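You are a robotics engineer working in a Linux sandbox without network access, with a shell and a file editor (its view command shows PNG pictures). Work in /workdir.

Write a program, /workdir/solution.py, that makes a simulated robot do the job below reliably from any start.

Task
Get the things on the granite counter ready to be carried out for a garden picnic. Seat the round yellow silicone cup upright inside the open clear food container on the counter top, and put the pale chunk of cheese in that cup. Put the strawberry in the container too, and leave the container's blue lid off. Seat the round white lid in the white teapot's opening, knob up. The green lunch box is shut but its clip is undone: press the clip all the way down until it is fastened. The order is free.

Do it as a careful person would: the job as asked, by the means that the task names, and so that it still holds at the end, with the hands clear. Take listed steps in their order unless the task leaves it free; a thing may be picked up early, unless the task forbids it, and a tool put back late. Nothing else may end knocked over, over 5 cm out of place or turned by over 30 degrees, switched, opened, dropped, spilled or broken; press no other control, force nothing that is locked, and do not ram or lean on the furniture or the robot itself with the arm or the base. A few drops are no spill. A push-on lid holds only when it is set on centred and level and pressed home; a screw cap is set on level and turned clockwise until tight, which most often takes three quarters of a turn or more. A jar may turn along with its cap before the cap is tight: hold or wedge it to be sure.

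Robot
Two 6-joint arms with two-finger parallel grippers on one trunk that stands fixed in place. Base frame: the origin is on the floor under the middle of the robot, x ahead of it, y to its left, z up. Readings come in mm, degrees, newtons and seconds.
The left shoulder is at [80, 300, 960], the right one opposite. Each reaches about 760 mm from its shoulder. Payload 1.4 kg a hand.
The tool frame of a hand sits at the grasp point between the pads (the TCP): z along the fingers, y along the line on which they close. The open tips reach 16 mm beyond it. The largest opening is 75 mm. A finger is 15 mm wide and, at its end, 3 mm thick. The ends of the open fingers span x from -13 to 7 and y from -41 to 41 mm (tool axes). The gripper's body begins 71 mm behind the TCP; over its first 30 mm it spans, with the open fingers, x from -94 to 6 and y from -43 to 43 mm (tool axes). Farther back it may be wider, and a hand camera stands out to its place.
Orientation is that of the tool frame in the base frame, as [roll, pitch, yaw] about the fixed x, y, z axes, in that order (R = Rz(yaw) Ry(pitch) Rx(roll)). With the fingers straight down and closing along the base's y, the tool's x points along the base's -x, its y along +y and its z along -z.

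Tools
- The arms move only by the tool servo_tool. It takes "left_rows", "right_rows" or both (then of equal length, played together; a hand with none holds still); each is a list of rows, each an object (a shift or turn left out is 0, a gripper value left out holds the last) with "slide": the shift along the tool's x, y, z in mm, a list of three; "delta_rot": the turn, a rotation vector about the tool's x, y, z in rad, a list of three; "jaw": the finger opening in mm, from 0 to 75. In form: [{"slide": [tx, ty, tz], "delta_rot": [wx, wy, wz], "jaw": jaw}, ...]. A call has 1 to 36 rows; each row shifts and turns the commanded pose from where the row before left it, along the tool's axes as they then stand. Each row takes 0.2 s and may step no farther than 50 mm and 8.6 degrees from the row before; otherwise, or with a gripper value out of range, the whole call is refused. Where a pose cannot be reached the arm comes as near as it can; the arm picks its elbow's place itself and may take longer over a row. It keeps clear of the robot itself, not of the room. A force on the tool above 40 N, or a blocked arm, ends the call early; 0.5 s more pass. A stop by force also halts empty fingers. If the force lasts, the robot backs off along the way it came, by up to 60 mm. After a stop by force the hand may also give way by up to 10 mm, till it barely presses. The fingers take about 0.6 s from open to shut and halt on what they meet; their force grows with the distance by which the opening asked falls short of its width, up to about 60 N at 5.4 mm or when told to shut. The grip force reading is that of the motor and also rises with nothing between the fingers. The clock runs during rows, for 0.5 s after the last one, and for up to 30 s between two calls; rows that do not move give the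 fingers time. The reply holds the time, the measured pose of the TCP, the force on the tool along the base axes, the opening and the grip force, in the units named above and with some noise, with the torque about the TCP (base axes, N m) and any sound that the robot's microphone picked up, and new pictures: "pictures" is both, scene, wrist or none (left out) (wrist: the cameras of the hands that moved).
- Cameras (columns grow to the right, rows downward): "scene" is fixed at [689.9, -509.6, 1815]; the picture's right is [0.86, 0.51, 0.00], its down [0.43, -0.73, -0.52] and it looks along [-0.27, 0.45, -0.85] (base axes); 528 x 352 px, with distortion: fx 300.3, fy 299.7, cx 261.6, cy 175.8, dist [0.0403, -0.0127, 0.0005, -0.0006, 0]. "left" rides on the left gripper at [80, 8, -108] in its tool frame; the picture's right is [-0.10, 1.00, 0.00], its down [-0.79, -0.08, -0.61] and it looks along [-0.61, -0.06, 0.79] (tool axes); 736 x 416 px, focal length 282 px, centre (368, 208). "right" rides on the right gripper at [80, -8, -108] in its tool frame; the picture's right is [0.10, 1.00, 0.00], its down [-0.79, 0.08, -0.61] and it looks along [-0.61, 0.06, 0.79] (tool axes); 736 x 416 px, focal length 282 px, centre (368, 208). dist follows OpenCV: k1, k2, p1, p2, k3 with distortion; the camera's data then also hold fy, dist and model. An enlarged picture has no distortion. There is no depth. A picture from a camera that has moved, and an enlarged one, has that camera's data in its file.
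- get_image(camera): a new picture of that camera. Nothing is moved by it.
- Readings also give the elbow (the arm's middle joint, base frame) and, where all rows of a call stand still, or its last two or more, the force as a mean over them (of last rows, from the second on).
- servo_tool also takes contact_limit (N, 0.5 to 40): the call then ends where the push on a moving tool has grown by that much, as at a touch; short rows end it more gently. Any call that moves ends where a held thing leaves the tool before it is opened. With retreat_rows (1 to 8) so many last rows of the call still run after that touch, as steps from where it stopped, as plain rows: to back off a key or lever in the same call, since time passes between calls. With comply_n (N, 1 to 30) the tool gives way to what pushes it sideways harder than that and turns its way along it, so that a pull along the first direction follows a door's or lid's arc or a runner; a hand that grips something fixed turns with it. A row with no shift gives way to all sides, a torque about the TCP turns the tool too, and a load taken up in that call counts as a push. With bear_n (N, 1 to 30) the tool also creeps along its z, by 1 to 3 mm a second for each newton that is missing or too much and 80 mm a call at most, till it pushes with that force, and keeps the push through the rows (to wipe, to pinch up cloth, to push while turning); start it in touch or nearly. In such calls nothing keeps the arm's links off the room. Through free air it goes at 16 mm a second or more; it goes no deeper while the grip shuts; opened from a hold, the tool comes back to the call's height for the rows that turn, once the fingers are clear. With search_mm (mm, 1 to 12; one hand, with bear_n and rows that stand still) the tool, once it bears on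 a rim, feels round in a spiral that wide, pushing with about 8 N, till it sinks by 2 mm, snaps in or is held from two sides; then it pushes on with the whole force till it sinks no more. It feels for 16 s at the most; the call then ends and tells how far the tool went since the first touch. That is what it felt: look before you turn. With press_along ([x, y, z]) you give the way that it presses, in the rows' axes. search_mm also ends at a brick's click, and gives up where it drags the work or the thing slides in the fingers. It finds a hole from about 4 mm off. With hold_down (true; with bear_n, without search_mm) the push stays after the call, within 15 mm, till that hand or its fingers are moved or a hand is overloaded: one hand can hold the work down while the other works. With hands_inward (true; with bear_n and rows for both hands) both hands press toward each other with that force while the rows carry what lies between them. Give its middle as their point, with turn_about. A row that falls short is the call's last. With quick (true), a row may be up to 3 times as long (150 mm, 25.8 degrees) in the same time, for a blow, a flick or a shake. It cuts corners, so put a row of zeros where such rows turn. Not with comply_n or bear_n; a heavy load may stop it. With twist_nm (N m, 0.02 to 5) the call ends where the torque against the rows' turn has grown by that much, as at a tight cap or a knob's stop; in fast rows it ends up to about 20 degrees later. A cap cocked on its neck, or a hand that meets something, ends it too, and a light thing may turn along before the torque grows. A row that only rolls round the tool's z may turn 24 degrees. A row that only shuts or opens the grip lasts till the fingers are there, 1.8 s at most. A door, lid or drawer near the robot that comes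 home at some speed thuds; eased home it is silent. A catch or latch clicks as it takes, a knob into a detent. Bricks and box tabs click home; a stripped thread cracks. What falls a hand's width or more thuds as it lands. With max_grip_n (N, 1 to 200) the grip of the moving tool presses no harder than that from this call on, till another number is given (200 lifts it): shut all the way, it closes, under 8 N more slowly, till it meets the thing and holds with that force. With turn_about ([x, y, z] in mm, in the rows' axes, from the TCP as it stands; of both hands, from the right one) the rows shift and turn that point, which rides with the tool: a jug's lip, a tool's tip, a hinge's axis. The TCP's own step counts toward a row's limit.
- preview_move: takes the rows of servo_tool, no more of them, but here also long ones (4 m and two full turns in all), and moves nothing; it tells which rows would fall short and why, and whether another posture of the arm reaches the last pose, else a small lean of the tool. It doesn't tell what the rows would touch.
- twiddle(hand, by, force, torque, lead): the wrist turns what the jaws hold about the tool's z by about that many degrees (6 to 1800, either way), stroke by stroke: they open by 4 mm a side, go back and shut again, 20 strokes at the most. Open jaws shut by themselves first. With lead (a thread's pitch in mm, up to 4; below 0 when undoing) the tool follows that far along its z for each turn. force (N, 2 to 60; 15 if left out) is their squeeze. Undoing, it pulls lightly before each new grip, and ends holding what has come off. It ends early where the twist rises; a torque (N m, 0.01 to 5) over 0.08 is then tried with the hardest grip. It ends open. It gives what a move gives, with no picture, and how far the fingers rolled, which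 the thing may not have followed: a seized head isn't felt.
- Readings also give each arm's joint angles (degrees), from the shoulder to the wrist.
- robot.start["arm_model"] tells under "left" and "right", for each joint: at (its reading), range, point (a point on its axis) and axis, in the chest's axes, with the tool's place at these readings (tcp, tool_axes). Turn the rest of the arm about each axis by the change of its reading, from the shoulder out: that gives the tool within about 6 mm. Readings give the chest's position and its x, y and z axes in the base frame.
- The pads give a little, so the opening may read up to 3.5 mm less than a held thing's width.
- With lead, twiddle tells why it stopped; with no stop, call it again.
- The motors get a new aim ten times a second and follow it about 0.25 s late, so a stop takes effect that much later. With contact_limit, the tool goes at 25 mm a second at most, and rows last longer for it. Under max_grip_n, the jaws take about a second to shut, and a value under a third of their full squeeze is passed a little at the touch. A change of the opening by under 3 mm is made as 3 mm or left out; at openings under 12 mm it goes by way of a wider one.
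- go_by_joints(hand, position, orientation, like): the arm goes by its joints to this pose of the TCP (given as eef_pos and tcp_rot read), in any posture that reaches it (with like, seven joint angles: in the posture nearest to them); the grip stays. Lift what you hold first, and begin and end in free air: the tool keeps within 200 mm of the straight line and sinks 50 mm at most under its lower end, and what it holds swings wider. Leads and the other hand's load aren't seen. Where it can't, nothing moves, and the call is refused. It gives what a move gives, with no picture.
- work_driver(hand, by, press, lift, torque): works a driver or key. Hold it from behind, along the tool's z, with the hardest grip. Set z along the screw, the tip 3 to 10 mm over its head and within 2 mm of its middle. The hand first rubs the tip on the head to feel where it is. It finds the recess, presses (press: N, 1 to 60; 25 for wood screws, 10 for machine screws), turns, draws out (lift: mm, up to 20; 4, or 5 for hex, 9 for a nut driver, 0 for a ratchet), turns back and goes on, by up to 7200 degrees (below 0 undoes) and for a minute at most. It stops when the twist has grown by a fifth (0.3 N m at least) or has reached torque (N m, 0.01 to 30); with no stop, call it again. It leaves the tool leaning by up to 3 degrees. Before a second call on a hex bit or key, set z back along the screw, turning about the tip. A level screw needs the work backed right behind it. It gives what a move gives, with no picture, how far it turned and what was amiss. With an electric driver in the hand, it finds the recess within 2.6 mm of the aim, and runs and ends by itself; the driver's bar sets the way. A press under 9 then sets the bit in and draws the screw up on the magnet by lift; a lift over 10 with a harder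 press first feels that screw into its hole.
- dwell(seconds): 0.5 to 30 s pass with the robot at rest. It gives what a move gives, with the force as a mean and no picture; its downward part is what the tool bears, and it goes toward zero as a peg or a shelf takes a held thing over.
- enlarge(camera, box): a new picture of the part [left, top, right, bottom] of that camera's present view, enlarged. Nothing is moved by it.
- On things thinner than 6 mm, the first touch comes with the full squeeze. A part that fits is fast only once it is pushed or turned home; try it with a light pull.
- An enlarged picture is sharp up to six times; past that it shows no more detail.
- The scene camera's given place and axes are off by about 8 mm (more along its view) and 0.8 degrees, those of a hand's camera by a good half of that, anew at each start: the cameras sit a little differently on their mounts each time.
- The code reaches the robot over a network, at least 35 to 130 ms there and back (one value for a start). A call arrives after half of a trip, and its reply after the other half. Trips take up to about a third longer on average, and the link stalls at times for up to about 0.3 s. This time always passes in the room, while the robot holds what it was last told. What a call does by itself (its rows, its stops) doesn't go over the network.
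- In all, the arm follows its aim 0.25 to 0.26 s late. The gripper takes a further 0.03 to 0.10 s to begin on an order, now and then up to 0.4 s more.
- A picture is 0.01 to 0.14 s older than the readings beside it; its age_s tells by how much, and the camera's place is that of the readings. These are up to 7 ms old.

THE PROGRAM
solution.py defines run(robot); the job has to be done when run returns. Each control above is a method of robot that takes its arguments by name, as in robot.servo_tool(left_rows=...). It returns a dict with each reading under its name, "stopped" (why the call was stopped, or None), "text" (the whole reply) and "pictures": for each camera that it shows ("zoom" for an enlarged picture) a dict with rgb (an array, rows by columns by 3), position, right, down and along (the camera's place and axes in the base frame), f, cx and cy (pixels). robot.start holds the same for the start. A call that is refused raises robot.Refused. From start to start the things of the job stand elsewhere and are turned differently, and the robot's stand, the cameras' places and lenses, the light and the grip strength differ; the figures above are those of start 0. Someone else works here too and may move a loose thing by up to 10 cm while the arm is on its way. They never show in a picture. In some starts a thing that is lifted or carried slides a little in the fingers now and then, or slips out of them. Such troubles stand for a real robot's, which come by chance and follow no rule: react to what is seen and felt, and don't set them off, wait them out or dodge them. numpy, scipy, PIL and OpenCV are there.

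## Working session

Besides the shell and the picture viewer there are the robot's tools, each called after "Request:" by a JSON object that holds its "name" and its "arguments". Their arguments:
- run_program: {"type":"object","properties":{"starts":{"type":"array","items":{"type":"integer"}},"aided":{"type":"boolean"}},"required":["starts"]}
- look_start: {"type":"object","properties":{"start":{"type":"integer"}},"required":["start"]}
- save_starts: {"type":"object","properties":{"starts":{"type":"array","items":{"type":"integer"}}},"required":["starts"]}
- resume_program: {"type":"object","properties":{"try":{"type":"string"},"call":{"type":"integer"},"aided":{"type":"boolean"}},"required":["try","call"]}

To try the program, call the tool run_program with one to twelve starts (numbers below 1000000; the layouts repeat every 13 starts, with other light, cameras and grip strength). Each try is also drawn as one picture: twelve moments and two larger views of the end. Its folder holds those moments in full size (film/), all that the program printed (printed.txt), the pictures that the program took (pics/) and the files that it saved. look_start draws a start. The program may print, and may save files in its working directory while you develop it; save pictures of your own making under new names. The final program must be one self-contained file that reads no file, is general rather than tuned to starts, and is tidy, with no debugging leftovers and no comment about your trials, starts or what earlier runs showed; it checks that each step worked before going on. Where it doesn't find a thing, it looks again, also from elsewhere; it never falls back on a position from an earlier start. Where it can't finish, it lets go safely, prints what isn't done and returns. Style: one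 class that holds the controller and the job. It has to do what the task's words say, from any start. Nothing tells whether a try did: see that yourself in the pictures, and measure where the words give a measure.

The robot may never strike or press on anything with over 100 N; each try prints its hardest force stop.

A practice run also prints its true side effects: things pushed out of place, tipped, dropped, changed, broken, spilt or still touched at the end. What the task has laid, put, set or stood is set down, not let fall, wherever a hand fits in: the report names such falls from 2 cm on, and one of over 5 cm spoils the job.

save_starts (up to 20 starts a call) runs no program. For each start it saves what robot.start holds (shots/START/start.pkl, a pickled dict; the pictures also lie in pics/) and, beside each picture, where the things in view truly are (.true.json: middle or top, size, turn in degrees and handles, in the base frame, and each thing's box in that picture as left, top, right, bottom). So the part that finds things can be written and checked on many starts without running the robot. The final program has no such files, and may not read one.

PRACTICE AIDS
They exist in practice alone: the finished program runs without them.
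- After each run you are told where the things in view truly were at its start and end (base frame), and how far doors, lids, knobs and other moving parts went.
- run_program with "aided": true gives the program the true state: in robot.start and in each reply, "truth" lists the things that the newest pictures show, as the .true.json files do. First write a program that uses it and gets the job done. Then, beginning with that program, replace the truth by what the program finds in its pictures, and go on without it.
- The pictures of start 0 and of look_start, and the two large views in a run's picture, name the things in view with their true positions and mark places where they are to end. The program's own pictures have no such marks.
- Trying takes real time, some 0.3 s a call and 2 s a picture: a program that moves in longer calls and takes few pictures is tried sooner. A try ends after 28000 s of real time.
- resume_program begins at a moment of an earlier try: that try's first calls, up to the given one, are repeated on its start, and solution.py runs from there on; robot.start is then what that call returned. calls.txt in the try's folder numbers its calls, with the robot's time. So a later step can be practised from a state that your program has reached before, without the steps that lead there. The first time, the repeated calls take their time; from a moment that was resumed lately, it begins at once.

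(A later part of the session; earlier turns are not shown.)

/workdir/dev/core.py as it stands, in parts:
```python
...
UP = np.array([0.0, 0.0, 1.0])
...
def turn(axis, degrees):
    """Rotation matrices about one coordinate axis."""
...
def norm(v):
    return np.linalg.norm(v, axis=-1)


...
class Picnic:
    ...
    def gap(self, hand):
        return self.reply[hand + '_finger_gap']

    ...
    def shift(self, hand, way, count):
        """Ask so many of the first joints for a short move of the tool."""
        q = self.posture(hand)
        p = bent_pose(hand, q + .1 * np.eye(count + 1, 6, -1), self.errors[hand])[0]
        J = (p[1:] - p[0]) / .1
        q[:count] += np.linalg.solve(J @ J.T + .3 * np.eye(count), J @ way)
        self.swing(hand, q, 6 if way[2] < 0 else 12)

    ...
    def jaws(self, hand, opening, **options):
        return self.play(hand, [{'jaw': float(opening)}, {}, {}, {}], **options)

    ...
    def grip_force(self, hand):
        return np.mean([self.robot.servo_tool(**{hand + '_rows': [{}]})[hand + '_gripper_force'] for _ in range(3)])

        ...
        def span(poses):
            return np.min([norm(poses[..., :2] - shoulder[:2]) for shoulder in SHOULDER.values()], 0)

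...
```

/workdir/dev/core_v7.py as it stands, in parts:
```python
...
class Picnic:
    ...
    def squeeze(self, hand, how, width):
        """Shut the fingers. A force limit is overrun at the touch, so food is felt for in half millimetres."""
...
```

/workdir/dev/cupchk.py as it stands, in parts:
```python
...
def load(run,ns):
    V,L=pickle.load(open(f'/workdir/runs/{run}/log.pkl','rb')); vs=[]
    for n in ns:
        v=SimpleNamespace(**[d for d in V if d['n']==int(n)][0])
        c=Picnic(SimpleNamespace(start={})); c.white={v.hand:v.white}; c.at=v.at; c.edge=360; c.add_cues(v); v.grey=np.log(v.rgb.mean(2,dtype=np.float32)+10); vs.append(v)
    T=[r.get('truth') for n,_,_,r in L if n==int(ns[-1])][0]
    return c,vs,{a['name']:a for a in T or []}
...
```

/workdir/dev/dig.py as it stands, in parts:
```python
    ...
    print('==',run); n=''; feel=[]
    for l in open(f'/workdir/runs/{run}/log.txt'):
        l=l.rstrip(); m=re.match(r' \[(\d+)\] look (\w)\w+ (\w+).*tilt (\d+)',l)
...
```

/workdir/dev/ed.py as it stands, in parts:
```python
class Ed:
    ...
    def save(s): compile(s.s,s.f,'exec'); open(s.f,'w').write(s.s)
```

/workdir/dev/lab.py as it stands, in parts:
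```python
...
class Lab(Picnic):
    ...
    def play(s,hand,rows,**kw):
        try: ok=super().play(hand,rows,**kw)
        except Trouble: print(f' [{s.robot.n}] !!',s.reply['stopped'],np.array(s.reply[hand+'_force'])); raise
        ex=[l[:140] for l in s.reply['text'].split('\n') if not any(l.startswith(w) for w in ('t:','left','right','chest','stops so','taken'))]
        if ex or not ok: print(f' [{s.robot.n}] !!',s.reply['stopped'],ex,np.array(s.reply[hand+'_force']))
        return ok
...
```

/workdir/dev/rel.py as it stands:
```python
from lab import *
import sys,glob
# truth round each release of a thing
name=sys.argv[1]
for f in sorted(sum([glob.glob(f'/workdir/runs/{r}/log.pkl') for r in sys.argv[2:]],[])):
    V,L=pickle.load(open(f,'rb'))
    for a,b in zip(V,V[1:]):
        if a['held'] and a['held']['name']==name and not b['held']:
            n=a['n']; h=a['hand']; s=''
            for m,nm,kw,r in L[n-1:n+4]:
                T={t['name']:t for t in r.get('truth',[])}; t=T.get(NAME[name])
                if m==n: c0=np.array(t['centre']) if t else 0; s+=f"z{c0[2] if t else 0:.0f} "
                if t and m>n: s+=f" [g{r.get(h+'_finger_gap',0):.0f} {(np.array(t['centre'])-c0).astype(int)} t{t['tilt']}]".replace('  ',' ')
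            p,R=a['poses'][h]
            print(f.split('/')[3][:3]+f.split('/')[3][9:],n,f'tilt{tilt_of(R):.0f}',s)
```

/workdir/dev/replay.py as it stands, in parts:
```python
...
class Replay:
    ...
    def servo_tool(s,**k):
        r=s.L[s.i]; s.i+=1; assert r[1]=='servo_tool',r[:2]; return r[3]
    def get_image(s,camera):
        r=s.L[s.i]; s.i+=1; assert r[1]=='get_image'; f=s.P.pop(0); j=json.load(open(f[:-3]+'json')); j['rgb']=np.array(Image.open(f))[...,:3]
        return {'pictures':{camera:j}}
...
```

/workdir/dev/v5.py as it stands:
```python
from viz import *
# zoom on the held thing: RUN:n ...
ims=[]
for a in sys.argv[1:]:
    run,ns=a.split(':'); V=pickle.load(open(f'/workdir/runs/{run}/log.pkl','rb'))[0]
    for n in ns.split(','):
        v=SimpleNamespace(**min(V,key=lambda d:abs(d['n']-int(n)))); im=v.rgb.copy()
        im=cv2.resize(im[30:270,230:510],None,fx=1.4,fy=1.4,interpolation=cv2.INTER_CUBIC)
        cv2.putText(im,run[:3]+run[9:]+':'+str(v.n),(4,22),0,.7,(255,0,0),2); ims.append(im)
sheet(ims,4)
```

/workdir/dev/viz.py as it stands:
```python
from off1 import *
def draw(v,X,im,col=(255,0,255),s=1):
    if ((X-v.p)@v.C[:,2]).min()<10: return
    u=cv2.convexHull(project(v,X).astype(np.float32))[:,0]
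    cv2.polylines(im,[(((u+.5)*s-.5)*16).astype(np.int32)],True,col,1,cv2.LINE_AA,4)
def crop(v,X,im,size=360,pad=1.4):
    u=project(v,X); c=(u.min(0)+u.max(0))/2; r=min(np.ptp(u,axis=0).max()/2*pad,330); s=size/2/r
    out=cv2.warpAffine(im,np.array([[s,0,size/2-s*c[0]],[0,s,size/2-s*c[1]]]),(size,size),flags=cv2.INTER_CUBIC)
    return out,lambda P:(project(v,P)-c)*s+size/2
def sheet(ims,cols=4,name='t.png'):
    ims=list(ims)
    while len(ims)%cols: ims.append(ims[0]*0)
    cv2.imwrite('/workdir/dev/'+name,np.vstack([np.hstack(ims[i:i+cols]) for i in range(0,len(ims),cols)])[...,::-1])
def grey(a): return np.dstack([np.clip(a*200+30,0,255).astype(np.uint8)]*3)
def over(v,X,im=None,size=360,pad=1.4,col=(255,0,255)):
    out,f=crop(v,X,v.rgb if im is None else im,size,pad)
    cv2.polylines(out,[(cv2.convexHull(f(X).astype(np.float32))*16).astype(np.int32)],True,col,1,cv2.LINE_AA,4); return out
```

```bash
cd /workdir/dev; cat ed.py; cat > e15.py <<'E'
from ed import Ed
e=Ed()
e.span('''        """Close the fingers with a force; on what bears none''','''    def grip_force(self''','''        """Close the fingers with a force; on what bears none, a millimetre more each time, till they feel it.

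        Their least move of 3 mm then takes them past the opening asked, so they have no cause to squeeze.
        """
        if squeeze:
            self.jaws(hand, 0, max_grip_n=squeeze)
            return
        for start in np.arange(width + 6, width - 3, -1):
            self.jaws(hand, start + 5, max_grip_n=200)
            self.jaws(hand, start)
            self.jaws(hand, self.gap(hand) - 2.15)
            if self.reply[hand + '_gripper_force'] > .35 and self.grip_force(hand) > .8:
                return

''')
e.save()
E
python3 e15.py; sed -n '/def shut/,/def feels_held/p' core.py; python3 rel.py cup '061_*' '057_*' | cut -c1-200
```

```text
class Ed:
    def __init__(s,f='/workdir/dev/core.py'): s.f=f; s.s=open(f).read()
    def rep(s,a,b,n=1):
        assert s.s.count(a)==n,(a,s.s.count(a)); s.s=s.s.replace(a,b)
    def span(s,a,b,new):
        assert s.s.count(a)==1,(a,s.s.count(a))
        i=s.s.index(a); j=s.s.index(b,i+1) if b else len(s.s); s.s=s.s[:i]+new+s.s[j:]
    def save(s): compile(s.s,s.f,'exec'); open(s.f,'w').write(s.s)
    def shut(self, hand, squeeze, width):
        """Close the fingers with a force; on what bears none, a millimetre more each time, till they feel it.

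        Their least move of 3 mm then takes them past the opening asked, so they have no cause to squeeze.
        """
        if squeeze:
            self.jaws(hand, 0, max_grip_n=squeeze)
            return
        for start in np.arange(width + 6, width - 3, -1):
            self.jaws(hand, start + 5, max_grip_n=200)
            self.jaws(hand, start)
            self.jaws(hand, self.gap(hand) - 2.15)
            if self.reply[hand + '_gripper_force'] > .35 and self.grip_force(hand) > .8:
                return

    def grip_force(self, hand):
        return np.mean([self.robot.servo_tool(**{hand + '_rows': [{}]})[hand + '_gripper_force'] for _ in range(3)])

    def feels_held(self):
05740 130 tilt45 z939  [g15 [-1 -3 -5] t0] [g15 [-1 -3 -5] t0] [g15 [-1 -3 -5] t0] [g15 [-1 -3 -5] t0]
05741 130 tilt37 z937  [g15 [ 1 10 1] t12] [g15 [ 1 10 1] t13] [g15 [ 2 11 -1] t7] [g15 [ 2 11 -1] t7]
05742 184 tilt43 z942  [g14 [ 1 -1 -8] t0] [g14 [ 1 -1 -8] t0] [g14 [ 1 -1 -8] t0] [g14 [ 1 -1 -8] t0]
05743 253 tilt45 z941  [g14 [ 1 -1 -7] t0] [g14 [ 1 -1 -7] t0] [g14 [ 1 -1 -7] t0] [g14 [ 1 -1 -7] t0]
05744 122 tilt50 z938  [g13 [ 4 3 -4] t0] [g13 [ 3 2 -4] t0] [g13 [ 3 2 -4] t0] [g13 [ 3 2 -4] t0]
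05745 115 tilt33 z937  [g14 [ 0 -1 -3] t0] [g14 [ 0 -1 -3] t0] [g14 [ 0 -1 -3] t0] [g14 [ 0 -1 -3] t0]
05747 132 tilt45 z937  [g15 [-1 1 -3] t2] [g15 [ 0 1 -3] t0] [g15 [ 0 1 -3] t0] [g15 [ 0 1 -3] t0]
05750 136 tilt49 z946  [g15 [ -1 -1 -12] t0] [g15 [ -1 -1 -12] t0] [g15 [ -1 -1 -12] t0] [g15 [ -1 -1 -12] t0]
05751 182 tilt35 z932  [g15 [ 1 0 -2] t0] [g15 [ 0 -2 -2] t1] [g15 [ 0 -2 -2] t0] [g15 [ 0 -2 -2] t0]
05751 219 tilt49 z941  [g13 [ 2 -1 -7] t0] [g13 [ 2 -1 -7] t0] [g13 [ 2 -1 -7] t0] [g13 [ 2 -1 -7] t0]
05764 166 tilt29 z932  [g14 [ 1 0 -2] t0] [g14 [ 0 -1 -2] t0] [g14 [ 0 -1 -2] t0] [g14 [ 0 -1 -2] t0]
05764 192 tilt61 z946  [g12 [ 3  2 -12] t0] [g12 [ 2  1 -12] t0] [g12 [ 2  1 -12] t0] [g12 [ 2  1 -12] t0]
06153 129 tilt49 z932  [g14 [ 2 0 -2] t0] [g14 [ 2 0 -2] t0] [g14 [ 2 0 -2] t0] [g14 [ 2 0 -2] t0]
06153 160 tilt42 z945  [g14 [ 20 -16 -1] t69] [g14 [ 20 -15 -1] t69] [g14 [ 20 -15 -1] t69] [g14 [ 20 -15 -1] t69]
06154 164 tilt47 z940  [g15 [10 3 -5] t3] [g15 [10 3 -5] t3] [g15 [10 3 -5] t3] [g15 [10 3 -5] t3]
06155 121 tilt47 z943  [g12 [21 -3 1] t40] [g12 [20 -3 1] t40] [g12 [20 -3 1] t40] [g12 [20 -3 1] t40]
06155 154 tilt30 z931  [g15 [ 1 1 -1] t0] [g15 [ 0 0 -1] t0] [g15 [ 0 0 -1] t0] [g15 [ 0 0 -1] t0]
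06155 189 tilt43 z942  [g14 [ 6 -6 -8] t2] [g14 [ 6 -6 -8] t2] [g14 [ 6 -6 -8] t2] [g14 [ 6 -6 -8] t2]
06156 123 tilt39 z941  [g14 [ 1 13 3] t69] [g14 [ 1 14 3] t69] [g14 [ 1 14 3] t69] [g14 [ 1 14 3] t69]
06157 128 tilt40 z949  [g15 [ 0  0 -15] t2] [g15 [ 0  0 -15] t2] [g15 [ 0  0 -15] t2] [g15 [ 0  0 -15] t2]
06158 128 tilt31 z938  [g12 [ 0 1 -4] t0] [g12 [ 0 1 -4] t0] [g12 [ 0 1 -4] t0] [g12 [ 0 1 -4] t0]
06159 138 tilt27 z945  [g13 [ 1  1 -11] t0] [g13 [ 1  0 -11] t0] [g13 [ 1  0 -11] t0] [g13 [ 1  0 -11] t0]
06160 148 tilt46 z942  [g15 [1 3 2] t69] [g15 [1 3 2] t69] [g15 [1 3 2] t69] [g15 [1 3 2] t69]
06160 234 tilt50 z959  [g15 [ -3  1 -17] t28] [g15 [ -2  2 -18] t22] [g15 [ -1  7 -21] t14] [g15 [ -1  6 -21] t13]
06160 270 tilt37 z946  [g18 [ 7 -2 -12] t0] [g18 [ 7 -2 -12] t0] [g18 [ 7 -2 -12] t0] [g25 [ 7 -2 -12] t0]
06161 317 tilt47 z940  [g14 [ 0 -1 -6] t0] [g14 [ 0 -1 -6] t0] [g14 [ 0 -1 -6] t0] [g14 [ 0 -1 -6] t0]
06162 135 tilt29 z946  [g15 [ 2 -5 -12] t0] [g15 [ 2 -5 -12] t0] [g15 [ 2 -5 -12] t0] [g15 [ 2 -5 -12] t0]
06165 120 tilt26 z944  [g15 [ 1 -3 -10] t0] [g15 [ 1 -3 -10] t0] [g15 [ 1 -3 -10] t0] [g15 [ 1 -3 -10] t0]
06177 179 tilt32 z932  [g15 [ 1 0 -2] t0] [g15 [-4 -4 -1] t3] [g15 [-4 -5 -2] t0] [g15 [-4 -5 -2] t0]
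06177 209 tilt54 z942  [g13 [ 1 1 -8] t0] [g13 [ 1 1 -8] t0] [g13 [ 1 1 -8] t0] [g13 [ 1 1 -8] t0]
```

```bash
cd /workdir/dev; cat > rel2.py <<'E'
from lab import *
import sys,glob
name='cup'
for f in sorted(sum([glob.glob(f'/workdir/runs/{r}/log.pkl') for r in sys.argv[1:]],[])):
    V,L=pickle.load(open(f,'rb'))
    for a,b in zip(V,V[1:]):
        if a['held'] and a['held']['name']==name and not b['held']:
            n=a['n']; h=a['hand']; T={}
            for m,nm,kw,r in L[:n]: T.update({t['name']:t for t in r.get('truth',[])})
            c=T['muffin cup']; k=T['food container']; be=T['strawberry']
            loc=(np.array(c['centre'])-k['centre'])@turn(2,k['yaw'])
            if norm(loc[:2])>50: continue
            t=[t for t in L[n][3].get('truth',[]) if t['name']=='muffin cup']
            p,R=a['poses'][h]; y=R[:,1]*np.sign(a['held']['place'][1])
            d=(np.array(t[0]['centre'])-c['centre']) if t else np.zeros(3)
            pre=[L[i][3] for i in range(n-1,n-4,-1) if h+'_force' in L[i][3]][0]
            print(f.split('/')[3][:3]+f.split('/')[3][9:],n,h[0],'z',c['centre'][2],'t',c['tilt'],'loc',loc[:2].astype(int),'berry',int(norm(np.array(be['centre'])[:2]-c['centre'][:2])),'y',(y@turn(2,k['yaw'])),'g',pre[h+'_finger_gap'],pre[h+'_gripper_force'],'dt %.1f'%(L[n][3]['t']-pre['t']),'->',(d@turn(2,k['yaw'])).astype(int),t and t[0]['tilt'])
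E
python3 rel2.py '061_*' '057_*'; python3 v5.py 061_start53:160 061_start56:123 061_start60:148 061_start55:121 061_start54:164 061_start57:128 061_start59:138 061_start61:317
```

```text
05740 130 r z 939.0 t 7 loc [-19   5] berry 48 y [-0.5  0.8  0.3] g 4.8 7.8 dt 1.5 -> [ 0  3 -5] 0
05741 130 r z 937.0 t 4 loc [0 5] berry 45 y [0.5 0.8 0.3] g 5.2 7.5 dt 1.6 -> [2 9 1] 12
05742 184 l z 942.0 t 5 loc [-17   3] berry 39 y [-0.9  0.2  0.3] g 3.9 7.2 dt 1.5 -> [-1  0 -8] 0
05743 253 r z 941.0 t 2 loc [-16   4] berry 56 y [-0.9 -0.1  0.3] g 4.0 9.2 dt 1.8 -> [ 1  0 -7] 0
05744 122 l z 938.0 t 5 loc [-18  11] berry 60 y [-0.9 -0.2  0.3] g 2.6 8.4 dt 1.4 -> [-4 -1 -4] 0
05745 115 l z 937.0 t 2 loc [15 -1] berry 56 y [0.9 0.1 0.3] g 3.5 10.7 dt 1.5 -> [ 0  0 -3] 0
05747 132 l z 937.0 t 5 loc [ -3 -10] berry 44 y [ 1.  -0.   0.3] g 5.2 7.5 dt 1.7 -> [ 0  1 -3] 2
05750 136 r z 946.0 t 2 loc [-15   2] berry 39 y [-0.9 -0.   0.3] g 4.8 4.9 dt 1.7 -> [  0  -1 -12] 0
05751 219 r z 941.0 t 3 loc [21 -5] berry 55 y [ 0.5 -0.8  0.3] g 2.9 9.2 dt 1.5 -> [ 2  0 -7] 0
05764 192 r z 946.0 t 12 loc [21  2] berry 65 y [ 0.7 -0.6  0.4] g 1.6 9.4 dt 1.6 -> [  2   2 -12] 0
06153 160 r z 945.0 t 3 loc [-5  2] berry 43 y [-1.   0.   0.3] g 4.2 7.6 dt 2.7 -> [-21  13  -1] 69
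06154 164 l z 940.0 t 6 loc [ 15 -13] berry 46 y [ 1.  -0.1  0.3] g 5.0 8.1 dt 2.1 -> [10  1 -5] 3
06155 121 l z 943.0 t 3 loc [-19   5] berry 42 y [-0.9  0.2  0.3] g 2.0 10.4 dt 1.6 -> [-11 -17   1] 40
06155 189 l z 942.0 t 4 loc [-16   5] berry 41 y [-0.9  0.3  0.3] g 4.5 7.5 dt 1.4 -> [-8 -1 -8] 2
06156 123 r z 941.0 t 4 loc [-16  -7] berry 53 y [-0.9 -0.1  0.3] g 3.8 9.6 dt 1.6 -> [-12   2   3] 69
06157 128 l z 949.0 t 5 loc [ 0 -6] berry 39 y [-0.9 -0.2  0.3] g 4.5 9.3 dt 1.8 -> [  0   0 -15] 2
06158 128 l z 938.0 t 3 loc [19 -1] berry 55 y [0.8 0.4 0.4] g 1.9 7.3 dt 1.7 -> [ 0  0 -4] 0
06159 138 l z 945.0 t 4 loc [16 -5] berry 42 y [0.9 0.3 0.3] g 2.9 8.5 dt 2.5 -> [ -1   0 -11] 0
06160 148 r z 942.0 t 3 loc [24 -4] berry 43 y [ 0.8 -0.6  0.3] g 5.2 7.6 dt 1.7 -> [0 3 2] 69
06160 234 l z 959.0 t 35 loc [33  1] berry 50 y [ 0.4 -0.9  0.3] g 5.2 11.0 dt 1.6 -> [ -2   1 -17] 28
06160 270 l z 946.0 t 27 loc [18 10] berry 37 y [-0.1 -0.9  0.4] g 8.4 10.6 dt 1.5 -> [  7  -1 -12] 0
06161 317 l z 940.0 t 4 loc [-17  10] berry 133 y [-0.8 -0.5  0.3] g 4.0 4.8 dt 2.3 -> [ 0  0 -6] 0
06162 135 l z 946.0 t 2 loc [-12  -7] berry 49 y [ 0.3 -0.9  0.3] g 4.5 7.3 dt 1.7 -> [  1  -5 -12] 0
06165 120 l z 944.0 t 4 loc [-18 -11] berry 41 y [-0.9  0.1  0.4] g 4.9 6.1 dt 1.6 -> [  0   3 -10] 0
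06177 209 r z 942.0 t 3 loc [25 -6] berry 51 y [ 0.6 -0.8  0.3] g 2.9 11.2 dt 1.6 -> [ 0  1 -8] 0
```

View /workdir/dev/t.png

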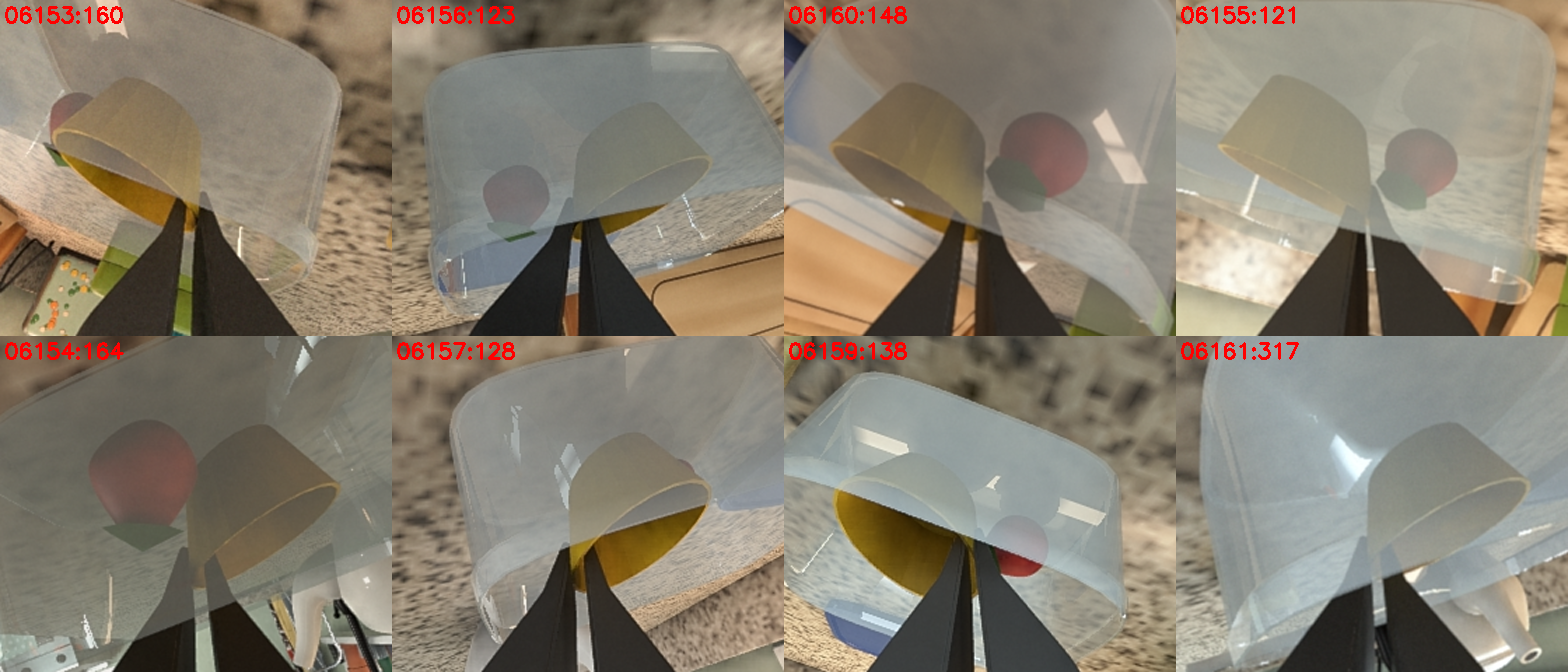

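```bash
cd /workdir; cat > solution.py <<'E'
import cv2,numpy as np
def run(robot):
    h='right'; ims=[]
    def see(tag,r):
        p=robot.get_image(camera=h); t=[a for a in p['truth'] if a['name']=='muffin cup'][0]
        print(tag,r[h+'_finger_gap'],r[h+'_gripper_force'],r['t'],t['centre'],t['size'],t['tilt'],r['stopped'])
        ims.append(cv2.resize(p['pictures'][h]['rgb'][30:270,230:510],None,fx=1.3,fy=1.3))
    see('start',robot.servo_tool(right_rows=[{}]))
    for cap in (4,2,1):
        see(cap,robot.servo_tool(right_rows=[{}]*6,max_grip_n=cap))
    see('again',robot.servo_tool(right_rows=[{'jaw':0}]+[{}]*6,max_grip_n=1))
    see('open',robot.servo_tool(right_rows=[{'jaw':14}]+[{}]*3))
    cv2.imwrite('/workdir/dev/t.png',np.vstack([np.hstack(ims[:3]),np.hstack(ims[3:])])[...,::-1])
E
```

```text
(no output)
```

Request:
{"name": "resume_program", "arguments": {"try": "061_start53", "call": 160, "aided": true}}

```text
start 53: the program ran to its end; ended at 316 s after 12 calls; force stops 0; side effects: muffin cup tipped; picture: runs/065_start53/film.png
truly, at the start (base frame, mm): muffin cup middle [635.0, 82.0, 930.0], turned -5.0 degrees; food container middle [617.0, -63.0, 943.0], turned 173.0 degrees; parmesan chunk middle [506.0, -62.0, 927.0], turned 11.0 degrees; strawberry middle [440.0, 66.0, 928.0], turned -36.0 degrees; teapot lid middle [515.0, -283.0, 934.0], turned -9.0 degrees; teapot middle [749.0, -286.0, 973.0], turned -57.0 degrees; lunch box clip middle [539.0, 252.0, 976.0], turned to 90.0 degrees (shut 0.0, open 90.0); dishwasher start button middle [426.0, -575.0, 835.0], slid to -0.0 (shut 0.0, open 3.0); lunch box middle [626.0, 252.0, 936.0], turned -90.0 degrees; lunch box lid middle [627.0, 254.0, 982.0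], turned to -0.0 degrees (shut 0.0, open 105.0); narrow cabinet drawer middle [631.0, 137.0, 775.0], slid to 0.0 (shut 0.0, open 400.0); dishwasher door middle [455.0, -372.0, 489.0], turned to 0.0 degrees (shut 0.0, open 88.0)
truly, at the end (base frame, mm): muffin cup middle [637.0, -80.0, 944.0], turned 33.0 degrees; food container middle [618.0, -63.0, 943.0], turned 173.0 degrees; parmesan chunk middle [506.0, -62.0, 927.0], turned 11.0 degrees; strawberry middle [654.0, -39.0, 932.0], turned -67.0 degrees; teapot lid middle [753.0, -288.0, 1043.0], turned -10.0 degrees; teapot middle [749.0, -285.0, 973.0], turned -56.0 degrees; lunch box clip middle [539.0, 252.0, 976.0], turned to 90.0 degrees (shut 0.0, open 90.0); lid middle [770.0, -58.0, 919.0], turned -90.0 degrees; narrow cabinet drawer middle [631.0, 137.0, 775.0], slid to 0.0 (shut 0.0, open 400.0); lunch box middle [626.0, 252.0, 936.0], turned -90.0 degrees; lunch box lid middle [627.0, 254.0, 982.0], turned to -0.0 degrees (shut 0.0, open 105.0); toaster dial middle [660.0, 619.0, 961.0], turned to 120.0 degrees (shut 0.0, open 240.0); cutting board middle [948.0, 160.0, 986.0], turned -90.0 degrees
truly, parts that move: lunch box clip turns from 0 (shut) to 90 (open) degrees: 90 at the start, 90 to 90 on the way, 90 at the end; dishwasher start button slides from 0 (shut) to 3 (open) mm: -0 at the start, -0 to -0 on the way, -0 at the end; lunch box lid turns from 0 (shut) to 105 (open) degrees: -0 at the start, -0 to -0 on the way, -0 at the end; narrow cabinet drawer slides from 0 (shut) to 400 (open) mm: 0 at the start, 0 to 0 on the way, 0 at the end; dishwasher door turns from 0 (shut) to 88 (open) degrees: 0 at the start, 0 to 0 on the way, 0 at the end; toaster dial turns from 0 (shut) to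 240 (open) degrees: 120 at the start, 120 to 120 on the way, 120 at the end
start 4.2 7.0 306.7 [622.0, -66.0, 945.0] [68.0, 68.0, 31.0] 3 None
4 4.2 8.0 308.7 [623.0, -66.0, 945.0] [68.0, 68.0, 31.0] 3 None
2 4.2 6.3 310.6 [623.0, -66.0, 945.0] [68.0, 68.0, 31.0] 3 None
1 4.2 6.2 312.6 [623.0, -66.0, 945.0] [68.0, 68.0, 31.0] 3 None
again 4.2 5.6 314.7 [623.0, -66.0, 945.0] [68.0, 68.0, 31.0] 3 None
open 14.1 0.2 316.3 [637.0, -80.0, 944.0] [68.0, 68.0, 31.0] 69 None
```

View /workdir/dev/t.png

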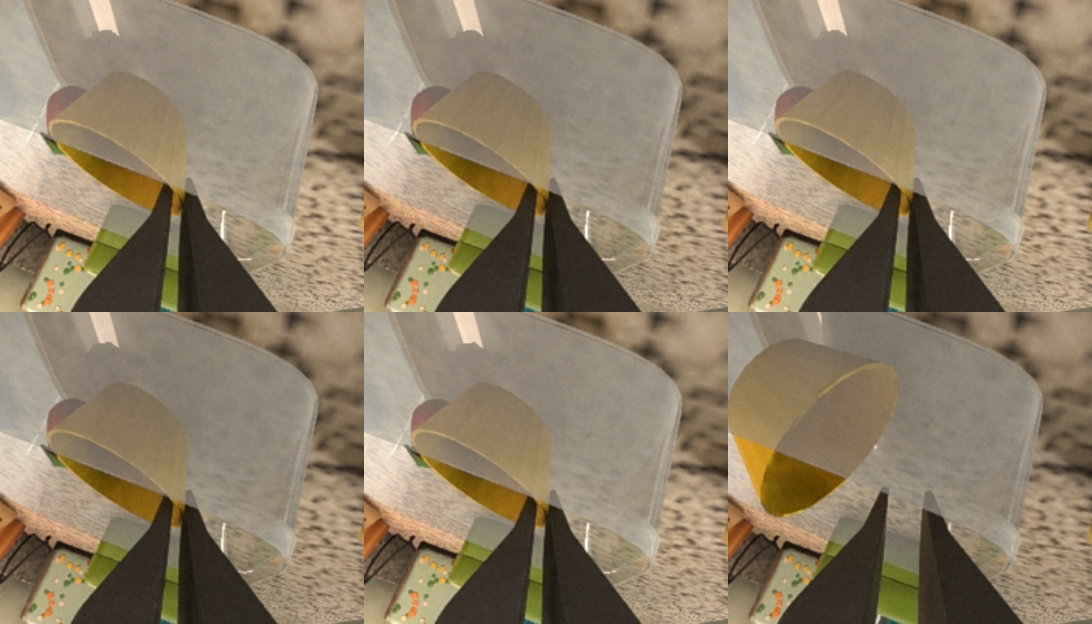

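```bash
cd /workdir; grep -A1 "hold \[" runs/061_*/log.txt runs/057_*/log.txt | grep -B1 "in hand cup" | grep "hold \[" | awk '{print $1, $NF}' | sed 's/runs\///;s/\/log.txt//' | awk '{a[$1]=a[$1]" "$2} END{for(k in a) print k,a[k]}' | sort; cat > solution.py <<'E'
import sys
sys.path.insert(0,'/workdir/dev')
from lab import *
def run(robot):
    h='right'; c=Lab(robot,'/workdir/runs/061_start53/berry.pkl')
    def T():
        p=robot.get_image(camera=h); d={a['name']:a for a in p['truth']}; t=d['muffin cup']
        return np.array(t['centre']),t['tilt'],np.array(d['food container']['centre'])
    c.play(h,[{}]); p,t,k=T()
    for z in (934,934,934,936,936,936,938,938,938,940,940,940,942,942):
        for _ in range(4):
            if abs(p[2]-z)<1.1: break
            c.shift(h,(z-p[2])*UP,2); p,t,k=T()
        g,F=c.gap(h),c.reply[h+'_gripper_force']
        c.jaws(h,g+10); p2,t2,k2=T()
        print('z',p[2],'t',t,'g',g,F,'->',p2-p,t2,'box',k2[:2])
        if norm((p2-p)[:2])>9 or t2>20: break
        if p[2]>937: c.shift(h,(936-p[2])*UP,2)
        c.jaws(h,0,max_grip_n=8); p,t,k=T()
E
```

```text
057_start40:  ] 0.1] ] 0.1]
057_start41:  0.2] 0.2] 0.2] 0.2]
057_start42:  0.2] 0.2] 0.2] 0.2]
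057_start43:  -0.1] 0.2] 0.2] 0.2]
057_start44:  0.2] 0.2] 0.2] 0.2]
057_start45:  0.2] 0.2] 0.2] 0.2]
057_start47:  0.2] 0.2] 0.2] 0.2]
057_start50:  0.2] 0.2] 0.2] 0.2]
057_start51:  0.2] 0.2] 0.2] 0.2] 0.2] 0.2] 0.2] 0.2]
057_start64:  0.2] 0.2] 0.2] 0.2] 0.3] 0.2]
061_start53:  0.2] 0.2] 0.2] 0.2] 0.2] 0.2] 0.2] 0.2]
061_start54:  0.3] 0.2] 0.2] 0.2]
061_start55:  0.2] 0.3] 0.3] 0.3] 0.2] 0.2] 0.2] 0.2] 0.2] 0.3] 0.3] 0.3]
061_start56:  0.2] 0.3] 0.2] 0.2]
061_start57:  0.2] 0.3] 0.3] 0.2]
061_start58:  0.2] 0.2] 0.2] 0.2]
061_start59:  0.2] 0.2] 0.2] 0.2]
061_start60:  0.2] 0.2] 0.2] 0.2] ] 0.3] 0.1] -0.1] 0.2] 0.2] 0.2] 0.2] -0.8] ] ] ]
061_start61:  0.2] 0.2] 0.2] 0.2]
061_start62:  0.2] 0.2] 0.2] 0.2]
061_start65:  0.2] 0.2] 0.2] 0.2]
061_start77:  0.2] 0.2] 0.2] 0.2] 0.3] 0.3] 0.3] 0.3]
```

Request:
{"name": "resume_program", "arguments": {"try": "061_start53", "call": 160, "aided": true}}

```text
start 53: the program ran to its end; ended at 314 s after 12 calls; force stops 0; side effects: muffin cup is still touched; picture: runs/066_start53/film.png
truly, at the start (base frame, mm): muffin cup middle [635.0, 82.0, 930.0], turned -5.0 degrees; food container middle [617.0, -63.0, 943.0], turned 173.0 degrees; parmesan chunk middle [506.0, -62.0, 927.0], turned 11.0 degrees; strawberry middle [440.0, 66.0, 928.0], turned -36.0 degrees; teapot lid middle [515.0, -283.0, 934.0], turned -9.0 degrees; teapot middle [749.0, -286.0, 973.0], turned -57.0 degrees; lunch box clip middle [539.0, 252.0, 976.0], turned to 90.0 degrees (shut 0.0, open 90.0); dishwasher start button middle [426.0, -575.0, 835.0], slid to -0.0 (shut 0.0, open 3.0); lunch box middle [626.0, 252.0, 936.0], turned -90.0 degrees; lunch box lid middle [627.0, 254.0, 982.0], turned to -0.0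 degrees (shut 0.0, open 105.0); narrow cabinet drawer middle [631.0, 137.0, 775.0], slid to 0.0 (shut 0.0, open 400.0); dishwasher door middle [455.0, -372.0, 489.0], turned to 0.0 degrees (shut 0.0, open 88.0)
truly, at the end (base frame, mm): muffin cup middle [633.0, -75.0, 942.0], turned -1.0 degrees; food container middle [620.0, -67.0, 943.0], turned 169.0 degrees; parmesan chunk middle [506.0, -62.0, 927.0], turned 11.0 degrees; strawberry middle [658.0, -45.0, 932.0], turned -57.0 degrees; teapot lid middle [753.0, -288.0, 1043.0], turned -10.0 degrees; teapot middle [749.0, -285.0, 973.0], turned -56.0 degrees; lunch box clip middle [539.0, 252.0, 976.0], turned to 90.0 degrees (shut 0.0, open 90.0); lid middle [770.0, -58.0, 919.0], turned -90.0 degrees; narrow cabinet drawer middle [631.0, 137.0, 775.0], slid to 0.0 (shut 0.0, open 400.0); lunch box middle [626.0, 252.0, 936.0], turned -90.0 degrees; lunch box lid middle [627.0, 254.0, 982.0], turned to -0.0 degrees (shut 0.0, open 105.0); toaster dial middle [660.0, 619.0, 961.0], turned to 120.0 degrees (shut 0.0, open 240.0); cutting board middle [948.0, 160.0, 986.0], turned -90.0 degrees
truly, parts that move: lunch box clip turns from 0 (shut) to 90 (open) degrees: 90 at the start, 90 to 90 on the way, 90 at the end; dishwasher start button slides from 0 (shut) to 3 (open) mm: -0 at the start, -0 to -0 on the way, -0 at the end; lunch box lid turns from 0 (shut) to 105 (open) degrees: -0 at the start, -0 to -0 on the way, -0 at the end; narrow cabinet drawer slides from 0 (shut) to 400 (open) mm: 0 at the start, 0 to 0 on the way, 0 at the end; dishwasher door turns from 0 (shut) to 88 (open) degrees: 0 at the start, 0 to 0 on the way, 0 at the end; toaster dial turns from 0 (shut) to 240 (open) degrees: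 120 at the start, 120 to 120 on the way, 120 at the end
z 936.0 t 0 g 4.6 9.9 -> [  8. -11.   6.] 30 box [620. -67.]
```

```bash
cd /workdir; ls runs/066_start53/pics; python3 - <<'E'
import cv2,glob,numpy as np
fs=sorted(glob.glob('/workdir/runs/066_start53/pics/*right.png'))[-6:]
ims=[cv2.resize(cv2.imread(f)[30:270,230:510],None,fx=1.3,fy=1.3) for f in fs]
while len(ims)<6: ims.append(ims[0]*0)
cv2.imwrite('/workdir/dev/t.png',np.vstack([np.hstack(ims[:3]),np.hstack(ims[3:])]))
E
```

```text
192_right.json
192_right.png
194_right.json
194_right.png
196_right.json
196_right.png
198_right.json
198_right.png
200_right.json
200_right.png
202_right.json
202_right.png
204_right.json
204_right.png
```

View /workdir/dev/t.png

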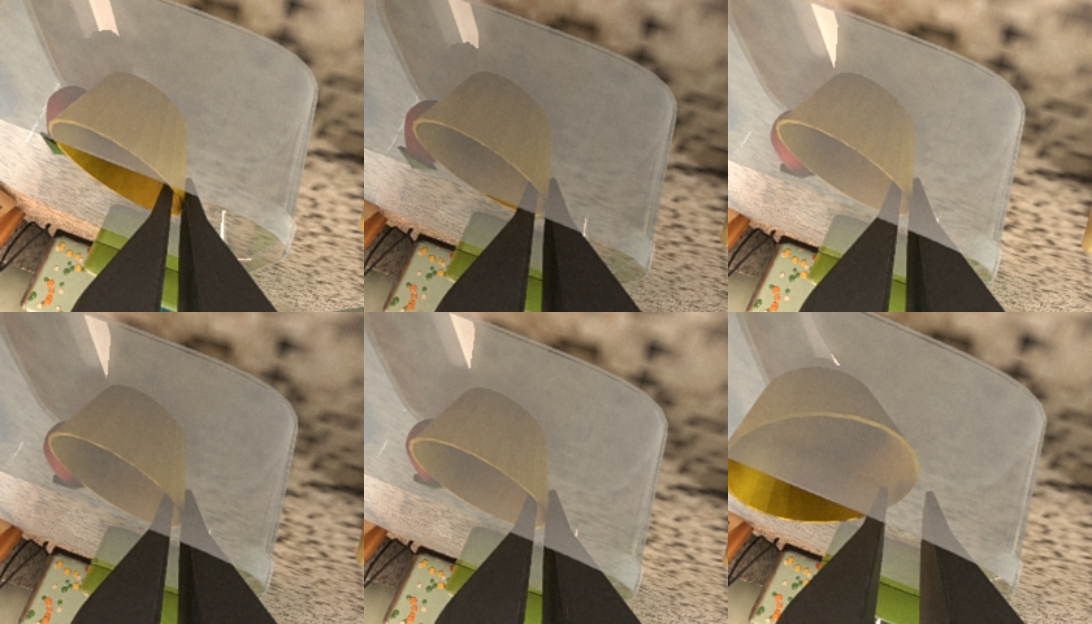

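```bash
cd /workdir; ls runs/066_start53/film runs/065_start53/film; python3 -c "
import cv2,glob
print(cv2.imread(sorted(glob.glob('/workdir/runs/066_start53/film/*'))[0]).shape)"; cd dev; cat > rel3.py <<'E'
from lab import *
import sys,glob
# hold geometry of the cup at release, from truth
for f in sorted(sum([glob.glob(f'/workdir/runs/{r}/log.pkl') for r in sys.argv[1:]],[])):
    V,L=pickle.load(open(f,'rb'))
    for a,b in zip(V,V[1:]):
        if a['held'] and a['held']['name']=='cup' and not b['held']:
            n=a['n']; h=a['hand']; T={}
            for m,nm,kw,r in L[:n]: T.update({t['name']:t for t in r.get('truth',[])})
            c=T['muffin cup']; k=T['food container']
            off=np.array(k['centre'])-a['at']['container'][:3]-[0,0,28.7]
            p,R=a['poses'][h]; s=np.sign(a['held']['place'][1])
            rel=(np.array(c['centre'])-off-p)@R*[1,s,1]
            t=[t for t in L[n][3].get('truth',[]) if t['name']=='muffin cup']
            d=(np.array(t[0]['centre'])-c['centre']) if t else np.zeros(3)
            mid=(a['held']['place']+a['held']['axes'][:,2]*15.25)*[1,s,1]
            up=UP@R*[1,s,1]
            print(f.split('/')[3][:3]+f.split('/')[3][9:],n,h[0],'z',c['centre'][2],'true in tool',rel,'mine',mid,'up',up.round(2).tolist(),'g',a['gaps'][h],'->',int(norm(d[:2])),t and t[0]['tilt'])
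E
python3 rel3.py '061_*' '057_*'
```

```text
runs/065_start53/film:
00_0s.png
01_21s.png
02_42s.png
03_56s.png
04_86s.png
05_108s.png
06_131s.png
07_157s.png
08_196s.png
09_229s.png
10_272s.png
11_316s.png

runs/066_start53/film:
00_306s.png
01_306s.png
02_306s.png
03_306s.png
04_306s.png
05_306s.png
06_314s.png
07_314s.png
08_314s.png
09_314s.png
10_314s.png
11_314s.png
(400, 640, 3)
05740 130 r z 939.0 true in tool [15.  21.2 22.9] mine [16.7 24.9 21.7] up [-0.64, 0.31, -0.71] g 4.8 -> 3 0
05741 130 r z 937.0 true in tool [11.8 22.7 25.5] mine [12.6 24.8 24.5] up [-0.54, 0.27, -0.8] g 5.2 -> 10 12
05742 184 l z 942.0 true in tool [11.1 22.6 30.1] mine [13.6 24.9 27.8] up [-0.6, 0.34, -0.73] g 3.9 -> 1 0
05743 253 r z 941.0 true in tool [13.7 24.5 26.2] mine [15.  24.8 24.5] up [-0.64, 0.31, -0.71] g 4.0 -> 1 0
05744 122 l z 938.0 true in tool [16.1 22.5 25.7] mine [19.4 24.8 23.4] up [-0.71, 0.27, -0.64] g 2.6 -> 5 0
05745 115 l z 937.0 true in tool [ 7.5 22.4 26.7] mine [10.5 24.8 23.6] up [-0.45, 0.32, -0.84] g 3.5 -> 1 0
05747 132 l z 937.0 true in tool [ 8.8  1.9 20.4] mine [13.3 24.8 22.6] up [-0.65, 0.28, -0.71] g 5.2 -> 1 2
05750 136 r z 946.0 true in tool [18.  23.7 25. ] mine [21.2 24.7 21.2] up [-0.69, 0.31, -0.65] g 4.8 -> 1 0
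05751 182 l z 932.0 true in tool [ 7.3 22.5 26.2] mine [ 8.4 24.8 24.5] up [-0.43, 0.37, -0.82] g 5.0 -> 1 0
05751 219 r z 941.0 true in tool [15.5 23.7 24.9] mine [18.4 24.8 21.4] up [-0.69, 0.31, -0.65] g 2.9 -> 2 0
05764 166 l z 932.0 true in tool [ 6.  22.1 32.3] mine [ 5.9 24.9 32.2] up [-0.31, 0.38, -0.87] g 4.3 -> 1 0
05764 192 r z 946.0 true in tool [17.1 22.8 27.7] mine [25.5 24.9 20.6] up [-0.78, 0.39, -0.49] g 1.6 -> 3 0
06153 129 l z 932.0 true in tool [11.5 22.7 22.9] mine [14.  24.9 20.8] up [-0.65, 0.38, -0.66] g 4.2 -> 2 0
06153 160 r z 945.0 true in tool [14.2 22.5 26.6] mine [15.5 24.9 23.8] up [-0.6, 0.3, -0.74] g 4.2 -> 25 69
06154 164 l z 940.0 true in tool [13.8 22.1 26.8] mine [15.7 24.9 24.6] up [-0.67, 0.29, -0.68] g 5.0 -> 10 3
06155 121 l z 943.0 true in tool [15.7 21.8 26. ] mine [19.1 24.9 24.8] up [-0.65, 0.34, -0.68] g 2.0 -> 21 40
06155 154 l z 931.0 true in tool [ 2.4 26.6 25.6] mine [ 0.7 24.9 25.8] up [-0.33, 0.37, -0.87] g 4.8 -> 1 0
06155 189 l z 942.0 true in tool [12.1 19.8 27.4] mine [14.7 24.9 24.4] up [-0.61, 0.31, -0.73] g 4.5 -> 8 2
06156 123 r z 941.0 true in tool [14.3 23.3 27.2] mine [15.6 24.8 27.4] up [-0.54, 0.33, -0.77] g 3.8 -> 13 69
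06157 128 l z 949.0 true in tool [11.7 22.8 26. ] mine [12.5 24.7 26. ] up [-0.57, 0.29, -0.77] g 4.5 -> 0 2
06158 128 l z 938.0 true in tool [ 8.8 22.4 33.7] mine [10.9 24.9 29.2] up [-0.36, 0.36, -0.86] g 1.9 -> 1 0
06159 138 l z 945.0 true in tool [ 3.7 23.2 28. ] mine [ 5.3 24.9 26.9] up [-0.32, 0.31, -0.89] g 2.9 -> 1 0
06160 148 r z 942.0 true in tool [14.6 22.  26.3] mine [15.6 24.9 21.7] up [-0.65, 0.31, -0.7] g 5.2 -> 3 69
06160 234 l z 959.0 true in tool [-2.3 23.  21. ] mine [19.7 25.  23.1] up [-0.68, 0.34, -0.65] g 5.2 -> 3 28
06160 270 l z 946.0 true in tool [-99.8  35.3 110.8] mine [12.7 24.8 30.9] up [-0.48, 0.37, -0.79] g 8.4 -> 7 0
06161 317 l z 940.0 true in tool [10.7 21.  26. ] mine [16.3 24.9 21.1] up [-0.66, 0.29, -0.69] g 4.0 -> 1 0
06162 135 l z 946.0 true in tool [ 7.2 23.4 28.2] mine [ 8.7 24.8 27. ] up [-0.37, 0.32, -0.87] g 4.5 -> 5 0
06165 120 l z 944.0 true in tool [-0.5 23.5 30.8] mine [-2.1 24.9 33.9] up [-0.08, 0.43, -0.9] g 4.9 -> 3 0
06177 179 l z 932.0 true in tool [ 6.3 24.3 27.4] mine [ 6.7 24.9 25.6] up [-0.37, 0.38, -0.85] g 4.9 -> 1 0
06177 209 r z 942.0 true in tool [16.6 23.  24.2] mine [17.9 24.9 19.1] up [-0.74, 0.31, -0.59] g 2.9 -> 1 0
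```

```bash
cd /workdir; cat > solution.py <<'E'
def run(robot):
    h='right'
    def see(tag,r):
        p=robot.get_image(camera=h); t=[a for a in p['truth'] if a['name']=='muffin cup'][0]
        print(tag,r[h+'_finger_gap'],r[h+'_gripper_force'],r['t'],t['centre'],t['tilt'],r['stopped'])
    see('open',robot.servo_tool(right_rows=[{'jaw':30}]+[{}]*3,max_grip_n=200))
E
```

```text
(no output)
```

Request:
{"name": "resume_program", "arguments": {"try": "061_start53", "call": 160, "aided": true}}

```text
start 53: the program ran to its end; ended at 308 s after 2 calls; force stops 0; side effects: food container is still touched; picture: runs/067_start53/film.png
truly, at the start (base frame, mm): muffin cup middle [635.0, 82.0, 930.0], turned -5.0 degrees; food container middle [617.0, -63.0, 943.0], turned 173.0 degrees; parmesan chunk middle [506.0, -62.0, 927.0], turned 11.0 degrees; strawberry middle [440.0, 66.0, 928.0], turned -36.0 degrees; teapot lid middle [515.0, -283.0, 934.0], turned -9.0 degrees; teapot middle [749.0, -286.0, 973.0], turned -57.0 degrees; lunch box clip middle [539.0, 252.0, 976.0], turned to 90.0 degrees (shut 0.0, open 90.0); dishwasher start button middle [426.0, -575.0, 835.0], slid to -0.0 (shut 0.0, open 3.0); lunch box middle [626.0, 252.0, 936.0], turned -90.0 degrees; lunch box lid middle [627.0, 254.0, 982.0], turned to -0.0 degrees (shut 0.0, open 105.0); narrow cabinet drawer middle [631.0, 137.0, 775.0], slid to 0.0 (shut 0.0, open 400.0); dishwasher door middle [455.0, -372.0, 489.0], turned to 0.0 degrees (shut 0.0, open 88.0)
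truly, at the end (base frame, mm): muffin cup middle [621.0, -66.0, 934.0], turned 2.0 degrees; food container middle [617.0, -63.0, 943.0], turned 173.0 degrees; parmesan chunk middle [506.0, -62.0, 927.0], turned 11.0 degrees; strawberry middle [659.0, -44.0, 934.0], turned -64.0 degrees; teapot lid middle [753.0, -288.0, 1043.0], turned -10.0 degrees; teapot middle [749.0, -285.0, 973.0], turned -56.0 degrees; lunch box clip middle [539.0, 252.0, 976.0], turned to 90.0 degrees (shut 0.0, open 90.0); lid middle [770.0, -58.0, 919.0], turned -90.0 degrees; narrow cabinet drawer middle [631.0, 137.0, 775.0], slid to 0.0 (shut 0.0, open 400.0); lunch box middle [626.0, 252.0, 936.0], turned -90.0 degrees; lunch box lid middle [627.0, 254.0, 982.0], turned to -0.0 degrees (shut 0.0, open 105.0); toaster dial middle [660.0, 619.0, 961.0], turned to 120.0 degrees (shut 0.0, open 240.0); cutting board middle [948.0, 160.0, 986.0], turned -90.0 degrees
truly, parts that move: lunch box clip turns from 0 (shut) to 90 (open) degrees: 90 at the start, 90 to 90 on the way, 90 at the end; dishwasher start button slides from 0 (shut) to 3 (open) mm: -0 at the start, -0 to -0 on the way, -0 at the end; lunch box lid turns from 0 (shut) to 105 (open) degrees: -0 at the start, -0 to -0 on the way, -0 at the end; narrow cabinet drawer slides from 0 (shut) to 400 (open) mm: 0 at the start, 0 to 0 on the way, 0 at the end; dishwasher door turns from 0 (shut) to 88 (open) degrees: 0 at the start, 0 to 0 on the way, 0 at the end; toaster dial turns from 0 (shut) to 240 (open) degrees: 120 at the start, 120 to 120 on the way, 120 at the end
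open 30.0 0.2 307.9 [621.0, -66.0, 934.0] 0 None
```

```bash
cd /workdir; sed -i "s/'jaw':30/'jaw':14.2/" solution.py; cat solution.py | tail -1
```

```text
    see('open',robot.servo_tool(right_rows=[{'jaw':14.2}]+[{}]*3,max_grip_n=200))
```

Request:
{"name": "resume_program", "arguments": {"try": "061_start53", "call": 160, "aided": true}}

```text
start 53: the program ran to its end; ended at 308 s after 2 calls; force stops 0; side effects: muffin cup tipped; picture: runs/068_start53/film.png
truly, at the start (base frame, mm): muffin cup middle [635.0, 82.0, 930.0], turned -5.0 degrees; food container middle [617.0, -63.0, 943.0], turned 173.0 degrees; parmesan chunk middle [506.0, -62.0, 927.0], turned 11.0 degrees; strawberry middle [440.0, 66.0, 928.0], turned -36.0 degrees; teapot lid middle [515.0, -283.0, 934.0], turned -9.0 degrees; teapot middle [749.0, -286.0, 973.0], turned -57.0 degrees; lunch box clip middle [539.0, 252.0, 976.0], turned to 90.0 degrees (shut 0.0, open 90.0); dishwasher start button middle [426.0, -575.0, 835.0], slid to -0.0 (shut 0.0, open 3.0); lunch box middle [626.0, 252.0, 936.0], turned -90.0 degrees; lunch box lid middle [627.0, 254.0, 982.0], turned to -0.0 degrees (shut 0.0, open 105.0); narrow cabinet drawer middle [631.0, 137.0, 775.0], slid to 0.0 (shut 0.0, open 400.0); dishwasher door middle [455.0, -372.0, 489.0], turned to 0.0 degrees (shut 0.0, open 88.0)
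truly, at the end (base frame, mm): muffin cup middle [648.0, -81.0, 944.0], turned 29.0 degrees; food container middle [619.0, -63.0, 943.0], turned 174.0 degrees; parmesan chunk middle [506.0, -62.0, 927.0], turned 11.0 degrees; strawberry middle [649.0, -36.0, 932.0], turned -87.0 degrees; teapot lid middle [753.0, -288.0, 1043.0], turned -10.0 degrees; teapot middle [749.0, -285.0, 973.0], turned -56.0 degrees; lunch box clip middle [539.0, 252.0, 976.0], turned to 90.0 degrees (shut 0.0, open 90.0); lid middle [770.0, -58.0, 919.0], turned -90.0 degrees; narrow cabinet drawer middle [631.0, 137.0, 775.0], slid to 0.0 (shut 0.0, open 400.0); lunch box middle [626.0, 252.0, 936.0], turned -90.0 degrees; lunch box lid middle [627.0, 254.0, 982.0], turned to -0.0 degrees (shut 0.0, open 105.0); toaster dial middle [660.0, 619.0, 961.0], turned to 120.0 degrees (shut 0.0, open 240.0); cutting board middle [948.0, 160.0, 986.0], turned -90.0 degrees
truly, parts that move: lunch box clip turns from 0 (shut) to 90 (open) degrees: 90 at the start, 90 to 90 on the way, 90 at the end; dishwasher start button slides from 0 (shut) to 3 (open) mm: -0 at the start, -0 to -0 on the way, -0 at the end; lunch box lid turns from 0 (shut) to 105 (open) degrees: -0 at the start, -0 to -0 on the way, -0 at the end; narrow cabinet drawer slides from 0 (shut) to 400 (open) mm: 0 at the start, 0 to 0 on the way, 0 at the end; dishwasher door turns from 0 (shut) to 88 (open) degrees: 0 at the start, 0 to 0 on the way, 0 at the end; toaster dial turns from 0 (shut) to 240 (open) degrees: 120 at the start, 120 to 120 on the way, 120 at the end
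open 14.1 0.0 307.9 [648.0, -81.0, 944.0] 46 None
```

```bash
cd /workdir; sed -i "s/'jaw':14.2/'jaw':22/" solution.py; cat solution.py | tail -1
```

```text
    see('open',robot.servo_tool(right_rows=[{'jaw':22}]+[{}]*3,max_grip_n=200))
```

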